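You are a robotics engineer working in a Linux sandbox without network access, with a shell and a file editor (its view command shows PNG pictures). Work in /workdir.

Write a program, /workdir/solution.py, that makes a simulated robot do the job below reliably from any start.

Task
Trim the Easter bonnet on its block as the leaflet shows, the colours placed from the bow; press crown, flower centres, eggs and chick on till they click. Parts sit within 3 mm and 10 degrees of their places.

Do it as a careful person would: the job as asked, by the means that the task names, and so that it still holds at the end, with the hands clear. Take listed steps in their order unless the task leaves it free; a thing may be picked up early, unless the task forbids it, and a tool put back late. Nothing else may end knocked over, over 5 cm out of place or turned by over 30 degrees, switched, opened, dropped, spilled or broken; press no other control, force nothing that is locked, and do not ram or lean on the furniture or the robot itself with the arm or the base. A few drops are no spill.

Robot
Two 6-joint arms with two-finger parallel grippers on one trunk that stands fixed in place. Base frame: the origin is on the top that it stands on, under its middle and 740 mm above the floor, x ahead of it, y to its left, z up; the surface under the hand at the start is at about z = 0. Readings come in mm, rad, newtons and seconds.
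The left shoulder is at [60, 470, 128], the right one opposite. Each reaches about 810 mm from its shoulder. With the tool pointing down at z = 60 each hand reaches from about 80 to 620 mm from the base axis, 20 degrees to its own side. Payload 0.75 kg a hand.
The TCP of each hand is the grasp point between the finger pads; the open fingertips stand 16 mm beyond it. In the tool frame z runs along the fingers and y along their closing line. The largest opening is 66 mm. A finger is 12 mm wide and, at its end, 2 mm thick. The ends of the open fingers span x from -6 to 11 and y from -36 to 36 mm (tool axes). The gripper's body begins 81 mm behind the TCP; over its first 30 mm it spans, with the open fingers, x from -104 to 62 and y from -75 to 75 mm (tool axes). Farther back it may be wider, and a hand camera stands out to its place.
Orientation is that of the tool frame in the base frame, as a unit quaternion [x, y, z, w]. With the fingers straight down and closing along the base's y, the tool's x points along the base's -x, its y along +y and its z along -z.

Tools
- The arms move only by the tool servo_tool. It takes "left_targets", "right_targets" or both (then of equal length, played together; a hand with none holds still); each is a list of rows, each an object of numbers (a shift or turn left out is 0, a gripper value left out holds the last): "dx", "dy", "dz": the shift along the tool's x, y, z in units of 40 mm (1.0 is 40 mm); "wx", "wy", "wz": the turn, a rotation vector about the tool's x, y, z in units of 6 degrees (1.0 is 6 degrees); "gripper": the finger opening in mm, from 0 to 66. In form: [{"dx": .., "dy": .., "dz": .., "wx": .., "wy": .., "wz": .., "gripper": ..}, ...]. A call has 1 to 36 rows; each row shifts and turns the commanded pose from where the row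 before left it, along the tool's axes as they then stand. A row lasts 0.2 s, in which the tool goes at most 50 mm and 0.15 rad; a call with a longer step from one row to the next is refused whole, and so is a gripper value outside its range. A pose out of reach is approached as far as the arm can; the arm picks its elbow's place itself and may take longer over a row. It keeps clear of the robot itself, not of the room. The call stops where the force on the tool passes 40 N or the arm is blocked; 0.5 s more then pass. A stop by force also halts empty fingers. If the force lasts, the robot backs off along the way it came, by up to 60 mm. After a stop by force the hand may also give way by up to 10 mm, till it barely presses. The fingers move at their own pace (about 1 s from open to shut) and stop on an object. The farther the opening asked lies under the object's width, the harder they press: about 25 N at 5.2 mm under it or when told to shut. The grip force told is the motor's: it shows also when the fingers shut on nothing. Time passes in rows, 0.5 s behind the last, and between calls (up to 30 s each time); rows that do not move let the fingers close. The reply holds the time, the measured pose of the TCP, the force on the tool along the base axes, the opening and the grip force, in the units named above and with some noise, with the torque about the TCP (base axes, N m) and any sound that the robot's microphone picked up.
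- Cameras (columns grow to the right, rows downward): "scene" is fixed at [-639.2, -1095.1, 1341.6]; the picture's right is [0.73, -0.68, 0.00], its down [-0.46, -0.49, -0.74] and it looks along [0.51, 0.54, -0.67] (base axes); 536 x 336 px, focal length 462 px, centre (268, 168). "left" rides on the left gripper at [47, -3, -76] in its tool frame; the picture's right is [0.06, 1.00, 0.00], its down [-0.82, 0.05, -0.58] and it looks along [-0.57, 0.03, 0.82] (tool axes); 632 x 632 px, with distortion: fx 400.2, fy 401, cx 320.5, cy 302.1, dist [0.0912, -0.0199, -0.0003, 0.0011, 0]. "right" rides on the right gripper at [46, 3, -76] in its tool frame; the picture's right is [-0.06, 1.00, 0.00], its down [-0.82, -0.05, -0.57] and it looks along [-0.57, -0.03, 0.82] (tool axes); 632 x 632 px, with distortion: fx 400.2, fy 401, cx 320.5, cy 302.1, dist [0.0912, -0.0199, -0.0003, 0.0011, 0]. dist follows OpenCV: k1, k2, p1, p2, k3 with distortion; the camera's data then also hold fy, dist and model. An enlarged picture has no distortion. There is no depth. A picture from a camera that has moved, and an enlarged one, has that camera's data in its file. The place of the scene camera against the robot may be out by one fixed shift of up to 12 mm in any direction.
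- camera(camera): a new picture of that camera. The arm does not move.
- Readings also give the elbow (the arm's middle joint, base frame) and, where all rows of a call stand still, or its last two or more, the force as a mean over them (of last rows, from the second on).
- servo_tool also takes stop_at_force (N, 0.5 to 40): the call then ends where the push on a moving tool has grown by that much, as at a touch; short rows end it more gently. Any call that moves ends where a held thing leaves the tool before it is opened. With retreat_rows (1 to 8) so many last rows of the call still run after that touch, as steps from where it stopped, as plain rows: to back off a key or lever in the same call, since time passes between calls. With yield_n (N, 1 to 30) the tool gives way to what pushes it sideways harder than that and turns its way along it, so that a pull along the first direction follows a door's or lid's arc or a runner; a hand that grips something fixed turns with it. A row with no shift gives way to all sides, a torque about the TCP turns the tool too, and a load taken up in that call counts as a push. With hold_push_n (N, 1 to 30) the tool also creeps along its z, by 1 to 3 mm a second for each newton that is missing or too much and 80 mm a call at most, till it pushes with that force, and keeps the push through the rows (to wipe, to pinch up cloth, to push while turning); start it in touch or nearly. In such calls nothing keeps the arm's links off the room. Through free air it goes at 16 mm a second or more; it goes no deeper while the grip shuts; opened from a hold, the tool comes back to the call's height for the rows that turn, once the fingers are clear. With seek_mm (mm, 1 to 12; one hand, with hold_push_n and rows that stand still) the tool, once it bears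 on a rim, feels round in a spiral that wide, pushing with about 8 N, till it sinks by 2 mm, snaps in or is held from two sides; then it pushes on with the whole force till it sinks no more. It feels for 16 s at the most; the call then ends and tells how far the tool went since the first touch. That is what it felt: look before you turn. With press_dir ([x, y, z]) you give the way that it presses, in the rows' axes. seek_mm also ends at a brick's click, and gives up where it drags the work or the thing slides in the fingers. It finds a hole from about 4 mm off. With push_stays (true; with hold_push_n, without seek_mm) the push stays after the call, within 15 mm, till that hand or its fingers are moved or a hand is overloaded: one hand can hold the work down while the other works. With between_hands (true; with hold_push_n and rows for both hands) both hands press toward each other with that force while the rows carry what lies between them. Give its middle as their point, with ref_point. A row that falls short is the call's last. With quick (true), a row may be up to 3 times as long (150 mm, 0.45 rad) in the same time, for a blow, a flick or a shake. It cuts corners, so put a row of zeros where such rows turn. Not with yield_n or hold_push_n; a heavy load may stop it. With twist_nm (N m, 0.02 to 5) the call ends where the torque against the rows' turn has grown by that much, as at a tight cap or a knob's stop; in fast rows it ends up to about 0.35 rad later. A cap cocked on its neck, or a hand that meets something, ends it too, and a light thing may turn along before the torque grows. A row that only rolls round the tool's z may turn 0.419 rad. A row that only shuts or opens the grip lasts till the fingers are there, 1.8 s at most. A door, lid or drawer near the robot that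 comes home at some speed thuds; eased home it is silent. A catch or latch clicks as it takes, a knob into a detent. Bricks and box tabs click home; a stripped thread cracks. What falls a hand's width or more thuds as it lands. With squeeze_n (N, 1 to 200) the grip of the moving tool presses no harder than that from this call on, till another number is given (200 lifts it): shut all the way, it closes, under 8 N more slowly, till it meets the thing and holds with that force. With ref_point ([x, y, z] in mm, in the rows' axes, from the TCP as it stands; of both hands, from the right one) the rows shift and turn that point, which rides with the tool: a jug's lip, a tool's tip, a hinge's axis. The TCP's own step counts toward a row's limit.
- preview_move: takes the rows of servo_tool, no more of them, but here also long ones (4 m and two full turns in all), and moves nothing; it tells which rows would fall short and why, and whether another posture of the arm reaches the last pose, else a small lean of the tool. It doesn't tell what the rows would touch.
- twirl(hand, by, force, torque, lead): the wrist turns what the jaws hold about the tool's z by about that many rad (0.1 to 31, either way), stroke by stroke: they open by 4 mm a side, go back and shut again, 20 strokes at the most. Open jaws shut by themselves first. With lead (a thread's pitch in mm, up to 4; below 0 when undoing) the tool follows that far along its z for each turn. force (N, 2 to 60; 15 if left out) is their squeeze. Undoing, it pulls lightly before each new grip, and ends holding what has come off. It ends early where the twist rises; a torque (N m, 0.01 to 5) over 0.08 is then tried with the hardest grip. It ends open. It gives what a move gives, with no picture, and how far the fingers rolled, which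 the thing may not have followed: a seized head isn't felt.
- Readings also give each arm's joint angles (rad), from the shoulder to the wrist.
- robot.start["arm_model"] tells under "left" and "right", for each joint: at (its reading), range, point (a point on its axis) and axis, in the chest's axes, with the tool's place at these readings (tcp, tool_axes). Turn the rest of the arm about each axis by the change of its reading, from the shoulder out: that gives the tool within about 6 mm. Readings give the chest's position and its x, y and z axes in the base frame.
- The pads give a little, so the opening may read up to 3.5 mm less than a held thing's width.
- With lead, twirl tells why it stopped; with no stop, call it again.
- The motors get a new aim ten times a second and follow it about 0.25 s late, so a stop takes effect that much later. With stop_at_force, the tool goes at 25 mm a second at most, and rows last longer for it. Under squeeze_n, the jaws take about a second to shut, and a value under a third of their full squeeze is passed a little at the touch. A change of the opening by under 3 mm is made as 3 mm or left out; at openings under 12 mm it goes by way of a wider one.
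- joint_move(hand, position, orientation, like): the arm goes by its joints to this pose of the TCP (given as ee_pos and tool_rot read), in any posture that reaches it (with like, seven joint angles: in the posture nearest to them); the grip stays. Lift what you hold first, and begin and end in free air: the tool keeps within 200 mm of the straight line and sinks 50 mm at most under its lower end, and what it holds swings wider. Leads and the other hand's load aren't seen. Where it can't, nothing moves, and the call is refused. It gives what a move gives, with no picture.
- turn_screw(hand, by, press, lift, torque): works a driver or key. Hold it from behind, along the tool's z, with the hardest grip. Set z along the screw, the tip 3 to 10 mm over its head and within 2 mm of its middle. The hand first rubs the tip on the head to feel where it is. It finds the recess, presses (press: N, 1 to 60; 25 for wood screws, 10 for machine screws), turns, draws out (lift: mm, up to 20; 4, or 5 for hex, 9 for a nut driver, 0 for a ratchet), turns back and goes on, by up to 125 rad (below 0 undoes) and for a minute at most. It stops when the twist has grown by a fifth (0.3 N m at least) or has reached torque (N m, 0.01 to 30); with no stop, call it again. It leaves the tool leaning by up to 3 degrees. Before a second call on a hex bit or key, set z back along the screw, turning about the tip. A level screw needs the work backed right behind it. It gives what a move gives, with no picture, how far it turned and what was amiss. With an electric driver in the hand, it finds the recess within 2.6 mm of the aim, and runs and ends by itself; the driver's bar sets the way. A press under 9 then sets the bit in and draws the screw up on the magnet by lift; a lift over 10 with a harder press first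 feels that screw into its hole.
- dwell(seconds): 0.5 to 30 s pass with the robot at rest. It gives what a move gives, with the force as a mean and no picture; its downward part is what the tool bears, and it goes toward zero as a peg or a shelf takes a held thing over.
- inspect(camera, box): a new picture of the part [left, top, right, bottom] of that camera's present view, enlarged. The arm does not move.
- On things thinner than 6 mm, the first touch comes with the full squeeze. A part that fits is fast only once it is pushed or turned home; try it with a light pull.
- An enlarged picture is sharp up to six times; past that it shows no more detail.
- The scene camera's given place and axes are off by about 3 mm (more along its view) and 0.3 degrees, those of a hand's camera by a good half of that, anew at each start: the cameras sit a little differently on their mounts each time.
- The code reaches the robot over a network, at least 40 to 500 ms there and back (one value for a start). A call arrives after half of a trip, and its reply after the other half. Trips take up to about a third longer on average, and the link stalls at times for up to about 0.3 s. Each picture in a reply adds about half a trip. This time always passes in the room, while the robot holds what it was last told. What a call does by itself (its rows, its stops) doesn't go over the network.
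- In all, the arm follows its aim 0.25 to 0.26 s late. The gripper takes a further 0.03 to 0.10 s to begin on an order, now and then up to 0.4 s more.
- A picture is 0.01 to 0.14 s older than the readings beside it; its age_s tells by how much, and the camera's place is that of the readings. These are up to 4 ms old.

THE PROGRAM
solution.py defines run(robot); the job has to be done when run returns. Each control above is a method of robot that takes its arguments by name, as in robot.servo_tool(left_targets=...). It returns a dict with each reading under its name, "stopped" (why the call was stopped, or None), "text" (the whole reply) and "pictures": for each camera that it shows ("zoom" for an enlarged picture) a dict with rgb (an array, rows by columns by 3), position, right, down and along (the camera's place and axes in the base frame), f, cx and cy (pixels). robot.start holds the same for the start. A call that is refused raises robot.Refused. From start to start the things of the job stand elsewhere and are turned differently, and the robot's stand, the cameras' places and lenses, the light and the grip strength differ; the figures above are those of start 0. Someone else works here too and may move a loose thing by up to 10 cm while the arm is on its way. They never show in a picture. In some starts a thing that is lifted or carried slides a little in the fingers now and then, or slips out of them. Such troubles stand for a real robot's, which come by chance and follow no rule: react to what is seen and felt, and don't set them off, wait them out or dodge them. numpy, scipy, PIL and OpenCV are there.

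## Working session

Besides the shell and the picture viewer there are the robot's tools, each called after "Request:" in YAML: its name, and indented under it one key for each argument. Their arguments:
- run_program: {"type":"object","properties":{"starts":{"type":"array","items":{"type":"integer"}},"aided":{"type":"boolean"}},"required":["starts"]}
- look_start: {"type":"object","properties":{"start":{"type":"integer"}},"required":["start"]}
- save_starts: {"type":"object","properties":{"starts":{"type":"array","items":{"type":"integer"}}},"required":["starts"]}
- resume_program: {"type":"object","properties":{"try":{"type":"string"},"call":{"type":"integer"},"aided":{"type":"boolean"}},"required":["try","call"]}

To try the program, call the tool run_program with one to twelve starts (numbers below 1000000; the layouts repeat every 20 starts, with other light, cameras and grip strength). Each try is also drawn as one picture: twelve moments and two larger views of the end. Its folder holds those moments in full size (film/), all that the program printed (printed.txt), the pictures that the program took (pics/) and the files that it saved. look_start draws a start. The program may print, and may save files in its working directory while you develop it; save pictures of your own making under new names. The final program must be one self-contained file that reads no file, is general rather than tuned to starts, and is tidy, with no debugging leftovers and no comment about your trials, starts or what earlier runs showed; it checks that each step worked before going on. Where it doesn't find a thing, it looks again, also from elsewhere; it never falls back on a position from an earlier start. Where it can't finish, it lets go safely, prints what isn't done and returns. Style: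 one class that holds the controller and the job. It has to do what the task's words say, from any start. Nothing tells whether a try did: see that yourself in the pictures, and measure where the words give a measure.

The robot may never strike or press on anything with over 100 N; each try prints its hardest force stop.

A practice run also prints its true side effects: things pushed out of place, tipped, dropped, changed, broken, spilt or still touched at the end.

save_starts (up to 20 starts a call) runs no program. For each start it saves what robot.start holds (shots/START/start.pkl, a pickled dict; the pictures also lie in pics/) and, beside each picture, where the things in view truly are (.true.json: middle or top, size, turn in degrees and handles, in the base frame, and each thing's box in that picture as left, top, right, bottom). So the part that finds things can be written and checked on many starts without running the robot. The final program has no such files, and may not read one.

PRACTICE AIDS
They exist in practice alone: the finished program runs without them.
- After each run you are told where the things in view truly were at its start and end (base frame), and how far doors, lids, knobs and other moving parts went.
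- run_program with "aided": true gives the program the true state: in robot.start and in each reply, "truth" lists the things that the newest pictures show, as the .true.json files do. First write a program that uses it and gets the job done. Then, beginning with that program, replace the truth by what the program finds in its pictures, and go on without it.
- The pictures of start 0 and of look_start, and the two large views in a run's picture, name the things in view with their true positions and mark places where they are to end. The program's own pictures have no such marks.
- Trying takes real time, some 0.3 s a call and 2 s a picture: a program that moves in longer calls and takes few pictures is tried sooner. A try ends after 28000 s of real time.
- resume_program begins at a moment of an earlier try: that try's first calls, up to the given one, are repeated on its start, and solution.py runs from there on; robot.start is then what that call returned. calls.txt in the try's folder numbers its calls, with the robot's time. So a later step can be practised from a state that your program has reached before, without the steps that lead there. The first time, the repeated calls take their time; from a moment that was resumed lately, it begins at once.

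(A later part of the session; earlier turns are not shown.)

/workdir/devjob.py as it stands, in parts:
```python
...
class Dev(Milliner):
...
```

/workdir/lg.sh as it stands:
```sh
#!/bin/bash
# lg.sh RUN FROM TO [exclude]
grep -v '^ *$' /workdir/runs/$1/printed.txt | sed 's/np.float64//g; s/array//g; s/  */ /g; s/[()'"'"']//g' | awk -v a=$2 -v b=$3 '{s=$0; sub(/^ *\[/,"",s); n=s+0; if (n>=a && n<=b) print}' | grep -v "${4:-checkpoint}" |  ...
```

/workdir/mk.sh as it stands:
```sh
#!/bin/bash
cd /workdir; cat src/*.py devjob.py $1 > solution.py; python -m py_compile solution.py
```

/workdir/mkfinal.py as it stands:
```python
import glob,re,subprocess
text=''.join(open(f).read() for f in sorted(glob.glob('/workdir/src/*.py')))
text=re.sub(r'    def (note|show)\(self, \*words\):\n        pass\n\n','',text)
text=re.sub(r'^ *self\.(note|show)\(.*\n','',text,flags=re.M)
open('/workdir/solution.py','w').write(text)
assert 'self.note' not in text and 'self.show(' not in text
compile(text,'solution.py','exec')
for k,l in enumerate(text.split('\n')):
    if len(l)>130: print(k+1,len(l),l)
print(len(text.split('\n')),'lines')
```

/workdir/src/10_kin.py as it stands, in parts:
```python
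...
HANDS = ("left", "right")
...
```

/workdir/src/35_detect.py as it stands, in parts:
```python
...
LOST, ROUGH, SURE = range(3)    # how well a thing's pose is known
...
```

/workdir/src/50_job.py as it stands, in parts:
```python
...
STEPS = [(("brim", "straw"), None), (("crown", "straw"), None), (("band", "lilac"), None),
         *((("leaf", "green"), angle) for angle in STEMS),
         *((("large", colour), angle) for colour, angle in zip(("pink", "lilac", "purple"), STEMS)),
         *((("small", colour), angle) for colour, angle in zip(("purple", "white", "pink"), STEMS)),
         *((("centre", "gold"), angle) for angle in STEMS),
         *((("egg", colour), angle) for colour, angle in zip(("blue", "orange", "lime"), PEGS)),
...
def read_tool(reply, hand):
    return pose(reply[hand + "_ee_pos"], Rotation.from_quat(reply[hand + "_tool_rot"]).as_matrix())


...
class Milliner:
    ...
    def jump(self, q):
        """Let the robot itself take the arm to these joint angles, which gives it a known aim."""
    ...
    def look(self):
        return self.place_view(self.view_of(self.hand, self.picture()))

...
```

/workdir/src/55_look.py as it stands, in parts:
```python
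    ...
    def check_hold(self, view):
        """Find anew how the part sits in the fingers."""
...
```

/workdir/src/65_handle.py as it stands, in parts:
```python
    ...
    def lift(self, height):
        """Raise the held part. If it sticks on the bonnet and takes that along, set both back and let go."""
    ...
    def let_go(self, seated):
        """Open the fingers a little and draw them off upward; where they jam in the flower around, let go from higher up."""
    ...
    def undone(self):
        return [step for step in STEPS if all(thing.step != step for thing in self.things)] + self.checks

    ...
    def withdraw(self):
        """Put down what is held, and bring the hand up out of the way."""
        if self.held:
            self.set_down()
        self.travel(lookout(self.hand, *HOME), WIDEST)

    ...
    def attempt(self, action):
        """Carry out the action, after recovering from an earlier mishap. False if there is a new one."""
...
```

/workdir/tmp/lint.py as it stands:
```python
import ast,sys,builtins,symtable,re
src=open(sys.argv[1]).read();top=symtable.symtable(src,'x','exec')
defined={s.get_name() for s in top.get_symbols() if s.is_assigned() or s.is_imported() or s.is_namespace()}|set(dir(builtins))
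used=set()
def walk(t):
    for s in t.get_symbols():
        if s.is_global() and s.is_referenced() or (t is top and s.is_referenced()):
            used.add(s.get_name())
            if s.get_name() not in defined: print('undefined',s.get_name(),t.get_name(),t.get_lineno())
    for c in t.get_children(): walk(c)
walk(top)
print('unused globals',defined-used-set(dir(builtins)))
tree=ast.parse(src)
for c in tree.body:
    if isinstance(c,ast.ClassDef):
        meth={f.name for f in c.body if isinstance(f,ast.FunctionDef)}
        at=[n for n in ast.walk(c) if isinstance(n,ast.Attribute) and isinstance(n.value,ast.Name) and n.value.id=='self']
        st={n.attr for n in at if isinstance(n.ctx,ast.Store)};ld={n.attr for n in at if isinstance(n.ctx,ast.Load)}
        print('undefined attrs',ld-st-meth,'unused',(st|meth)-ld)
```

```bash
cd /workdir; r=$(ls runs | tail -1); echo $r; W=170 ./lg.sh $r 0 9999
```

```text
079_start218
[954 2007s l] bonnet 0.96 195.0 [-2.42 1.27 -0.84 0.13 -0.07 -3.56] 40.27
[954 2007s l] inspect egg, orange 0.85 0.93 0.78 [359.65 190.42 60.37] 2 43.14 
[954 2007s l] in_place egg [-0.58 -0.43 0.08 2.03 -0.89 6.62]
IN PLACE True
[954 2007s l] move egg, orange, 140 egg, orange 1.22 left True 0.9 0.07 [359.65 190.42 60.37] 2.16
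[956 2015s l] refit egg 0.8 0.95 [-0.04 -0.84 -1.42 -0.7 0.26 -0.26] 0.99 1
[962 2027s l] settled 4 [-0.77 0.14 0.38]
[963 2027s l] refit egg 0.82 0.97 [ 0.37 -0.97 -0.79 -0.96 -0.06 0.11] 0.99 1
[966 2032s l] refit egg 0.57 0.98 [ 0.26 -0.62 0.45 -0.21 -0.35 0.21] 0.99 1
[968 2037s l] gripped egg 0.7 22.8 0.6 [-0. 0.68 0.61]
[974 2041s l] hold 0.9 0.97 [ 1.1 0.18 -0.43 0.03 0.1 -0.17] 22.8
[976 2045s l] hold 0.91 1.0 [-0.04 -0.01 -0. 0.03 -0.12 -0.31] 22.8
[976 2045s l] bonnet 0.95 71.0 [-0.36 -0.46 0.45 0.13 0.08 -0.81] 40.72
[979 2048s l] hold 0.87 0.98 [-0.03 -0.06 0. 0.24 -0.14 -0.36] 22.8
[979 2048s l] bonnet 0.97 121.0 [-0.12 0.29 0.17 -0.15 -0.38 0.34] 40.9
[982 2054s l] settled 1 [ 0.03 -0.37 -0.78]
[985 2057s l] hold 0.82 0.96 [-0.76 0.12 -0.13 -0.44 -3.16 -0.37] 22.8
[985 2057s l] entered [ 0.53 -0.81 -0.61 -3.95 -0.96 0.25] [0.8, -1.4, 2.1]
[987 2059s l] lowered -2.16 [ 0.65 0.75 -2.16 -4.05 -1.2 0.23] [1.0, -2.4, 4.4]
[989 2061s l] press [0. 0. 0.] [1.4, -2.1, 6.4]
[990 2062s l] press [0. 0. 0.] [-0.3, -1.3, 6.4]
[991 2063s l] press [ 0.2 -0.1 -0.2] [2.1, -2.8, 9.8]
[992 2064s l] press [ 0.1 -0.1 -0.4] [0.4, -1.5, 10.7]
[993 2064s l] press [ 0.1 -0.1 -0.7] [-0.6, -0.2, 13.5]
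[994 2065s l] press [ 0.2 -0.3 -0.8] [2.5, -2.8, 13.7]
 [995] TEXT [heard: snap] [heard]
[995 2066s l] press [ 0.1 0. -1.7] [0.7, -1.5, 14.0]
[998 2072s l] DONE egg, orange, 140
Traceback most recent call last:
 File "<frozen runpy>", line 203, in _run_module_as_main
 File "<frozen runpy>", line 88, in _run_code
 got = runpy.run_path"solution.py"["run"]Robot
 File "solution.py", line 2285, in run
 m.attemptm.advance
 ~~~~~~~~~^^^^^^^^^^^
 File "solution.py", line 2199, in attempt
 action
 ~~~~~~^^
 File "solution.py", line 2162, in advance
 self.deliverstep
 ~~~~~~~~~~~~^^^^^^
 File "solution.py", line 2134, in deliver
 self.tick_offthing, step
 ~~~~~~~~~~~~~^^^^^^^^^^^^^
 File "solution.py", line 2263, in tick_off
 super.tick_offthing,step;s.save
 ~~~~~~^^
 File "solution.py", line 2255, in save
 ~~~~~~~~~~~^^^^^^^^^^^^^^^^^^^^^^^^^^^^^^^^^^
_pickle.PicklingError: Cant pickle <class <run_path>.Dev>: import of module <run_path> failed
```

```bash
cd /workdir && cat > exp/s1.py <<'EOF'
class D(Dev):
    lie=False
    def in_place(s,*a): return super().in_place(*a) and not s.lie
def run(robot):
    m=D(robot,'/workdir/tmp/ck_218.pkl');m.robot.real=420
    for h in HANDS: m.command[h]=read_tool(robot.start,h)
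    try:
        m.jump(m.q['left']);egg=m.held
        m.let_go(True)
        for k in (16,12,15):
            t=egg if k==16 else next(t for t in m.things if t.step==STEPS[k])
            t.step,t.known=None,ROUGH;print('=== TEST',STEPS[k])
            m.attempt(m.advance)
            if k!=16:
                m.lie=True;m.attempt(m.advance);m.lie=False;t.sticks+=2
            for _ in range(8):
                if t.step: break
                m.attempt(m.advance)
        m.withdraw()
    except Cap: print('CAP')
    print(' '*3100,'END',len(m.undone()))
EOF
./mk.sh exp/s1.py
```

```text
(no output)
```

Request:
resume_program:
  try: "076_start218"
  call: 946
  aided: true

```text
start 218: the program ran to its end; ended at 2313 s after 188 calls; force stops 0; side effects: none; picture: runs/080_start218/film.png
truly, at the start (base frame, mm): wooden hat block middle [314.0, 238.0, 34.0], turned -99.0 degrees; bonnet brim middle [306.0, 466.0, 13.0], turned -95.0 degrees; lilac hatband middle [484.0, 522.0, 7.0], turned -105.0 degrees; yarn nest middle [439.0, 609.0, 7.0], turned -178.0 degrees; felt leaf ring middle [245.0, 77.0, 6.0], turned -83.0 degrees; large pink flower middle [365.0, -64.0, 9.0], turned -107.0 degrees; small purple flower middle [173.0, -6.0, 9.0], turned -152.0 degrees; felt leaf ring middle [239.0, -189.0, 6.0], turned -179.0 degrees; large lilac flower middle [382.0, -141.0, 9.0], turned -165.0 degrees; small white flower middle [114.0, 133.0, 9.0], turned 17.0 degrees; felt leaf ring middle [160.0, -78.0, 6.0], turned 102.0 degrees; large purple flower middle [345.0, 98.0, 9.0], turned -40.0 degrees; small pink flower middle [363.0, 24.0, 9.0], turned -171.0 degrees; bonnet crown middle [466.0, 285.0, 26.0], turned 154.0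 degrees; blue felt egg middle [256.0, 9.0, 12.0], turned -159.0 degrees; flower centre middle [476.0, -39.0, 18.0], turned -5.0 degrees
truly, at the end (base frame, mm): wooden hat block middle [312.0, 239.0, 34.0], turned -100.0 degrees; bonnet brim middle [313.0, 239.0, 53.0], turned -93.0 degrees; lilac hatband middle [313.0, 239.0, 50.0], turned -56.0 degrees; yarn nest middle [439.0, 609.0, 7.0], turned -178.0 degrees; felt leaf ring middle [297.0, 174.0, 49.0], turned -93.0 degrees; large pink flower middle [298.0, 174.0, 55.0], turned -3.0 degrees; small purple flower middle [298.0, 175.0, 58.0], turned -152.0 degrees; felt leaf ring middle [264.0, 284.0, 49.0], turned 148.0 degrees; large lilac flower middle [376.0, 259.0, 55.0], turned 115.0 degrees; felt leaf ring middle [376.0, 259.0, 49.0], turned 87.0 degrees; large purple flower middle [264.0, 283.0, 55.0], turned -3.0 degrees; bonnet crown middle [313.0, 239.0, 69.0], turned 145.0 degrees; felt chick middle [391.0, 680.0, 12.0], turned 12.0 degrees; flower centre middle [298.0, 174.0, 65.0], turned -125.0 degrees; blue felt egg middle [250.0, 219.0, 60.0], turned -79.0 degrees; orange felt egg middle [361.0, 194.0, 60.0], turned -40.0 degrees
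                                                                                                                                                                                                                                                                                                                                                                                                                                                                                                                                                                                                                                                                                                                                                                                                                                                                                                                                                                                                                                                                                                                                                                                                                                                                                                                                                                                                                                                                                                                                                                                                                                                                                                                                                                                                                                                                                                                                                                                                                                                                                                                                                                                                                                                                                                                                                                                                                                                                                                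                                                                                              END 6
```

```bash
cd /workdir; r=$(ls runs | tail -1); echo $r; grep -v '^ *$' runs/$r/printed.txt | grep -v "press\|settled\|checkpoint" | cut -c1-190
```

```text
080_start218
=== TEST (('egg', 'orange'), 140)
[954 2006s l] bonnet 0.95 197.0 [-2.42  1.25 -0.89  0.14 -0.04 -3.52] 40.22
[954 2006s l] inspect ('egg', 'orange') 0.82 0.93 0.76 [359.58 190.52  60.36] 1 43.2 
[954 2006s l] in_place egg [-0.67 -0.57  0.14  1.23 -0.91  7.06]
[956 2010s l] refit egg 0.95 0.92 [ 0.16  0.27  0.36 -0.05  0.58  0.19] 0.99 1
  [971] TEXT ['heard: snap'] ['heard']
[973 2034s l] DONE (('egg', 'orange'), 140)
=== TEST (('centre', 'gold'), 80)
[978 2047s l] bonnet 0.95 122.0 [-0.33 -0.44  0.05  0.08 -0.15 -0.53] 40.28
[978 2047s l] inspect ('centre', 'gold') 0.53 0.86 0.45 [297.92 172.18  66.44] 0 54.39 
[978 2047s l] in_place centre [ 1.36  0.59  2.51 -0.46  0.26  1.4 ]
[978 2047s l] move (('centre', 'gold'), 80) ('centre', 'gold') 1.11 left True 0.4 0.11 [297.92 172.18  66.44] 0.47
[981 2061s l] refit centre 0.71 0.86 [ 0.27  0.2   0.05  0.35 -0.44 -0.43] 0.98 0
[985 2067s l] refit centre 0.79 0.88 [-0.21 -0.34 -1.31 -0.12  0.23 -0.13] 0.99 0
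[989 2072s l] refit centre 0.7 0.87 [-0.49 -0.02 -0.71  0.    0.01  0.4 ] 0.99 0
[990 2073s l] gripped centre -0.86 14.3 31.9 [-0.18 -0.14 -0.65]
[999 2086s l] MISHAP the gold centre sticks on the bonnet None [295.97 169.85 135.47] @ lift:1914 < fetch:2112 < advance:2168 < attempt:2199
[1002 2091s l] review 0.83 188.0 [ 1.96  0.46  0.03  0.01  0.19 -4.14]
[1002 2091s l] bonnet 0.97 168.0 [-0.08  0.09  0.16 -0.15 -0.21  3.34] 40.47
[1007 2106s l] bonnet 0.96 126.0 [-0.42 -0.6  -0.04  0.21  0.09 -0.42] 40.43
[1007 2106s l] inspect ('centre', 'gold') 0.64 0.9 0.57 [297.17 171.84  64.17] 1 52.11 
[1007 2106s l] in_place centre [ 0.48 -0.05  0.16 -0.68  0.29 -1.14]
[1009 2111s l] refit centre 0.95 0.92 [ 0.24 -0.43  1.05  0.58 -0.38  0.36] 0.98 0
[1033 2147s l] refit centre 0.76 0.88 [ 0.25  0.24  0.46 -0.18  0.14 -0.09] 0.98 0
[1054 2170s l] DONE (('centre', 'gold'), 80)
=== TEST (('egg', 'blue'), 20)
[1059 2184s l] bonnet 0.96 137.0 [ 0.48 -0.87 -0.05  0.02 -0.18  0.76] 40.37
[1059 2184s l] inspect ('egg', 'blue') 0.87 0.95 0.82 [250.47 216.25  59.45] 3 42.17 
[1059 2184s l] in_place egg [-0.39 -0.5  -0.62 -1.58  2.38  4.41]
[1059 2184s l] move (('egg', 'blue'), 20) ('egg', 'blue') 1.51 left True 2.02 0.25 [250.47 216.25  59.45] 2.62
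[1061 2192s l] refit egg 0.86 0.97 [-0.05 -0.02 -0.03  0.5  -1.22  0.15] 0.99 1
[1064 2195s l] refit egg 0.96 0.98 [ 0.29  0.06  0.05  0.88 -0.29 -0.21] 0.99 1
[1067 2200s l] refit egg 0.84 0.96 [ 0.34 -0.2  -0.8   0.04  0.44 -0.12] 0.75 1
[1073 2212s l] gripped egg 0.57 22.4 1.4 [-0.18  0.41  0.77]
[1080 2223s l] MISHAP the blue egg sticks on the bonnet None [252.79 214.73 117.96] @ lift:1914 < fetch:2112 < advance:2168 < attempt:2199
[1083 2228s l] review 0.82 187.0 [-0.36  0.47 -0.17 -0.09  0.14 -3.17]
[1083 2228s l] bonnet 0.96 153.0 [-0.07  0.03 -0.11 -0.01 -0.07  3.41] 40.1
[1087 2236s l] bonnet 0.76 160.0 [ 0.27 -0.1  -0.02  0.11  0.03  0.07] 40.07
[1087 2236s l] inspect ('egg', 'blue') 0.79 0.96 0.76 [250.3  216.37  59.14] 1 41.99 
[1087 2236s l] in_place egg [ 0.22 -0.36 -0.76 -1.41 -0.26 -2.31]
[1090 2250s l] refit egg 0.92 0.98 [-0.38 -0.25 -0.89 -0.33  0.09 -0.34] 0.99 2
[1113 2285s l] refit egg 0.96 0.99 [ 0.6  -0.13  0.61  0.45 -0.19  0.51] 0.99 1
[1133 2308s l] DONE (('egg', 'blue'), 20)
                                                                                                                                                                                              
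```

```bash
cd /workdir && cat > exp/s2.py <<'EOF'
def run(robot):
    m=Dev(robot,'/workdir/tmp/ck_219.pkl');m.robot.real=300
    for h in HANDS: m.command[h]=read_tool(robot.start,h)
    try:
        print(robot.start['text'][:300])
        m.jump(m.q['left']);t=m.held
        m.attempt(lambda: m.check_hold(m.look()))
        m.attempt(lambda: m.lift(35))
        for _ in range(10):
            if t.step: break
            m.attempt(m.advance)
        m.withdraw()
    except Cap: print('CAP')
    print(' '*3100,'END',len(m.undone()))
EOF
./mk.sh exp/s2.py
```

```text
(no output)
```

Request:
resume_program:
  try: "076_start219"
  call: 211
  aided: true

```text
start 219: the program ran to its end; ended at 577 s after 65 calls; force stops 0; side effects: none; picture: runs/081_start219/film.png
truly, at the start (base frame, mm): wooden hat block middle [333.0, -16.0, 34.0], turned -81.0 degrees; bonnet brim middle [218.0, 228.0, 13.0], turned 5.0 degrees; lilac hatband middle [483.0, 159.0, 7.0], turned -91.0 degrees; yarn nest middle [394.0, 301.0, 7.0], turned -82.0 degrees; felt leaf ring middle [182.0, -58.0, 6.0], turned -89.0 degrees; small purple flower middle [399.0, -254.0, 9.0], turned 54.0 degrees; felt leaf ring middle [254.0, -227.0, 6.0], turned 174.0 degrees; large lilac flower middle [322.0, -382.0, 9.0], turned 99.0 degrees; small white flower middle [340.0, -168.0, 9.0], turned -61.0 degrees; felt leaf ring middle [181.0, -333.0, 6.0], turned 147.0 degrees; large purple flower middle [475.0, -427.0, 9.0], turned -34.0 degrees; small pink flower middle [479.0, -351.0, 9.0], turned -26.0 degrees; bonnet crown middle [399.0, 135.0, 26.0], turned -79.0 degrees; felt chick middle [417.0, 209.0, 12.0], turned -48.0 degrees; flower centre middle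 [322.0, -223.0, 8.0], turned 21.0 degrees; blue felt egg middle [293.0, -250.0, 12.0], turned 18.0 degrees
truly, at the end (base frame, mm): bonnet brim middle [333.0, -17.0, 53.0], turned 123.0 degrees; lilac hatband middle [333.0, -17.0, 50.0], turned -149.0 degrees; yarn nest middle [394.0, 301.0, 7.0], turned -82.0 degrees; felt leaf ring middle [182.0, -58.0, 6.0], turned -89.0 degrees; large pink flower middle [109.0, -155.0, 9.0], turned 96.0 degrees; small purple flower middle [399.0, -254.0, 9.0], turned 54.0 degrees; felt leaf ring middle [254.0, -227.0, 6.0], turned 174.0 degrees; large lilac flower middle [322.0, -382.0, 9.0], turned 99.0 degrees; small white flower middle [340.0, -168.0, 9.0], turned -61.0 degrees; felt leaf ring middle [181.0, -333.0, 6.0], turned 147.0 degrees; large purple flower middle [475.0, -427.0, 9.0], turned -34.0 degrees; small pink flower middle [479.0, -351.0, 9.0], turned -26.0 degrees; bonnet crown middle [333.0, -17.0, 69.0], turned -118.0 degrees; felt chick middle [417.0, 209.0, 12.0], turned -48.0 degrees; flower centre middle [322.0, -223.0, 8.0], turned 21.0 degrees; blue felt egg middle [293.0, -250.0, 12.0], turned 18.0 degrees
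                                                                                                                                                                                                                                                                                                                                                                                                                                                                                                                                                                                                                                                                                                                                                                                                                                                                                                                                                                                                                                                                                                                                                                                                                                                                                                                                                                                                                                                                                                                                                                                                                                                                                                                                                                                                                                                                                                                                                                                                                                                                                                                                                                                                                                                                                                                                                                                                                                                                                                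                                                                                             END 20
```

```bash
cd /workdir; r=$(ls runs | tail -1); echo $r; grep -v '^ *$' runs/$r/printed.txt | grep -v "settled\|checkpoint" | cut -c1-190
```

```text
081_start219
time_s: 450.1
left_ee_pos: [339.6, -13.0, 70.4]
left_tool_rot: [0.686, 0.711, -0.091, 0.127]
left_force: [-6.1, 11.9, 23.4]
left_ft_torque: [0.25, 0.41, 0.1]
left_grip_width: 60.7
left_finger_force: 29.1
left_joint angles: [1.004, 0.574, 0.0, 1.29, 0.138, 0.988, -0.592]
left_elbow: [174.0, 290.0, 34
[213 452s l] searched
[213 452s l] hold 0.6 0.62 [ 1.31  0.97 -1.95 -1.14 11.93  0.01] 60.7
[220 463s l] MISHAP the lilac band sticks on the bonnet None [339.54 -27.06 130.04] @ lift:1914 < <lambda>:2281 < attempt:2199
[223 472s l] review 0.99 221.0 [ 1.21 -0.46 -0.05 -0.07  0.03 -4.21]
[223 472s l] bonnet 0.99 222.0 [-0.02  0.02  0.04 -0.03 -0.04  3.71] 40.8
[228 487s l] bonnet 0.74 201.0 [-0.35  0.05 -0.75 -0.13  0.31  0.21] 40.05
[228 487s l] inspect ('band', 'lilac') 0.7 0.76 0.51 [340.07 -26.93  65.36] 9 53.92 
[228 487s l] in_place band [ 0.15  0.09 15.84  8.71 -3.17 -2.99]
[228 487s l] move (('band', 'lilac'), None) ('band', 'lilac') 3.54 right True 12.02 0.17 [340.07 -26.93  65.36] 9.2
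[232 504s r] refit band 0.93 0.91 [-0.82 -0.46  0.99  2.17  1.91  1.53] 0.74 11
[240 519s r] refit band 0.93 0.91 [0.03 0.15 0.09 0.58 0.42 0.31] 0.64 11
[243 523s r] refit band 0.96 0.9 [ 0.32  0.17  0.14 -0.02  0.31 -0.33] 0.59 11
[244 525s r] gripped band 0.75 60.5 29.1 [-0.1   0.69  1.35]
[250 529s r] hold 0.75 0.9 [-0.14  0.04  0.04  0.15 -0.02 -0.3 ] 60.5
[250 529s r] route 197 111
[252 533s r] hold 0.75 0.91 [ 0.04 -0.   -0.02 -0.01  0.11 -0.75] 60.5
[252 533s r] bonnet 0.92 106.0 [-1.04 -0.81  0.39  0.33 -0.39  0.12] 40.45
[255 536s r] hold 0.73 0.88 [-0.    0.    0.02  0.01 -0.04 -0.57] 60.5
[255 536s r] bonnet 0.96 201.0 [ 0.16  0.32 -0.05 -0.14  0.09 -0.26] 40.39
[267 559s r] hold 0.73 0.82 [-0.   -0.    0.01  0.05 -0.07 -0.02] 60.5
[267 559s r] entered [-0.67 -1.55  0.44  0.46 -0.36  0.11] [4.2, 8.1, 6.0]
[271 564s r] lowered -0.19 [-0.39 -0.68 -0.19  1.46 -0.86  0.48] [0.6, 2.9, 3.7]
[275 570s r] bonnet 0.96 100.0 [-0.37 -0.09 -0.05  0.06 -0.01  0.19] 40.34
[275 570s r] seat band 0.93 0.86
[275 570s r] in_place band [ 0.03  0.65 -0.98 -0.06  0.05  0.12]
[275 570s r] DONE (('band', 'lilac'), None)
                                                                                                                                                                                              
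```

```bash
cd /workdir && python mkfinal.py && python tmp/lint.py solution.py && rm -rf old/src_l && cp -r src old/src_l && cp solution.py old/solution_082.py
```

```text
2179 lines
unused globals {'run'}
undefined attrs set() unused {'work', '__init__'}
```

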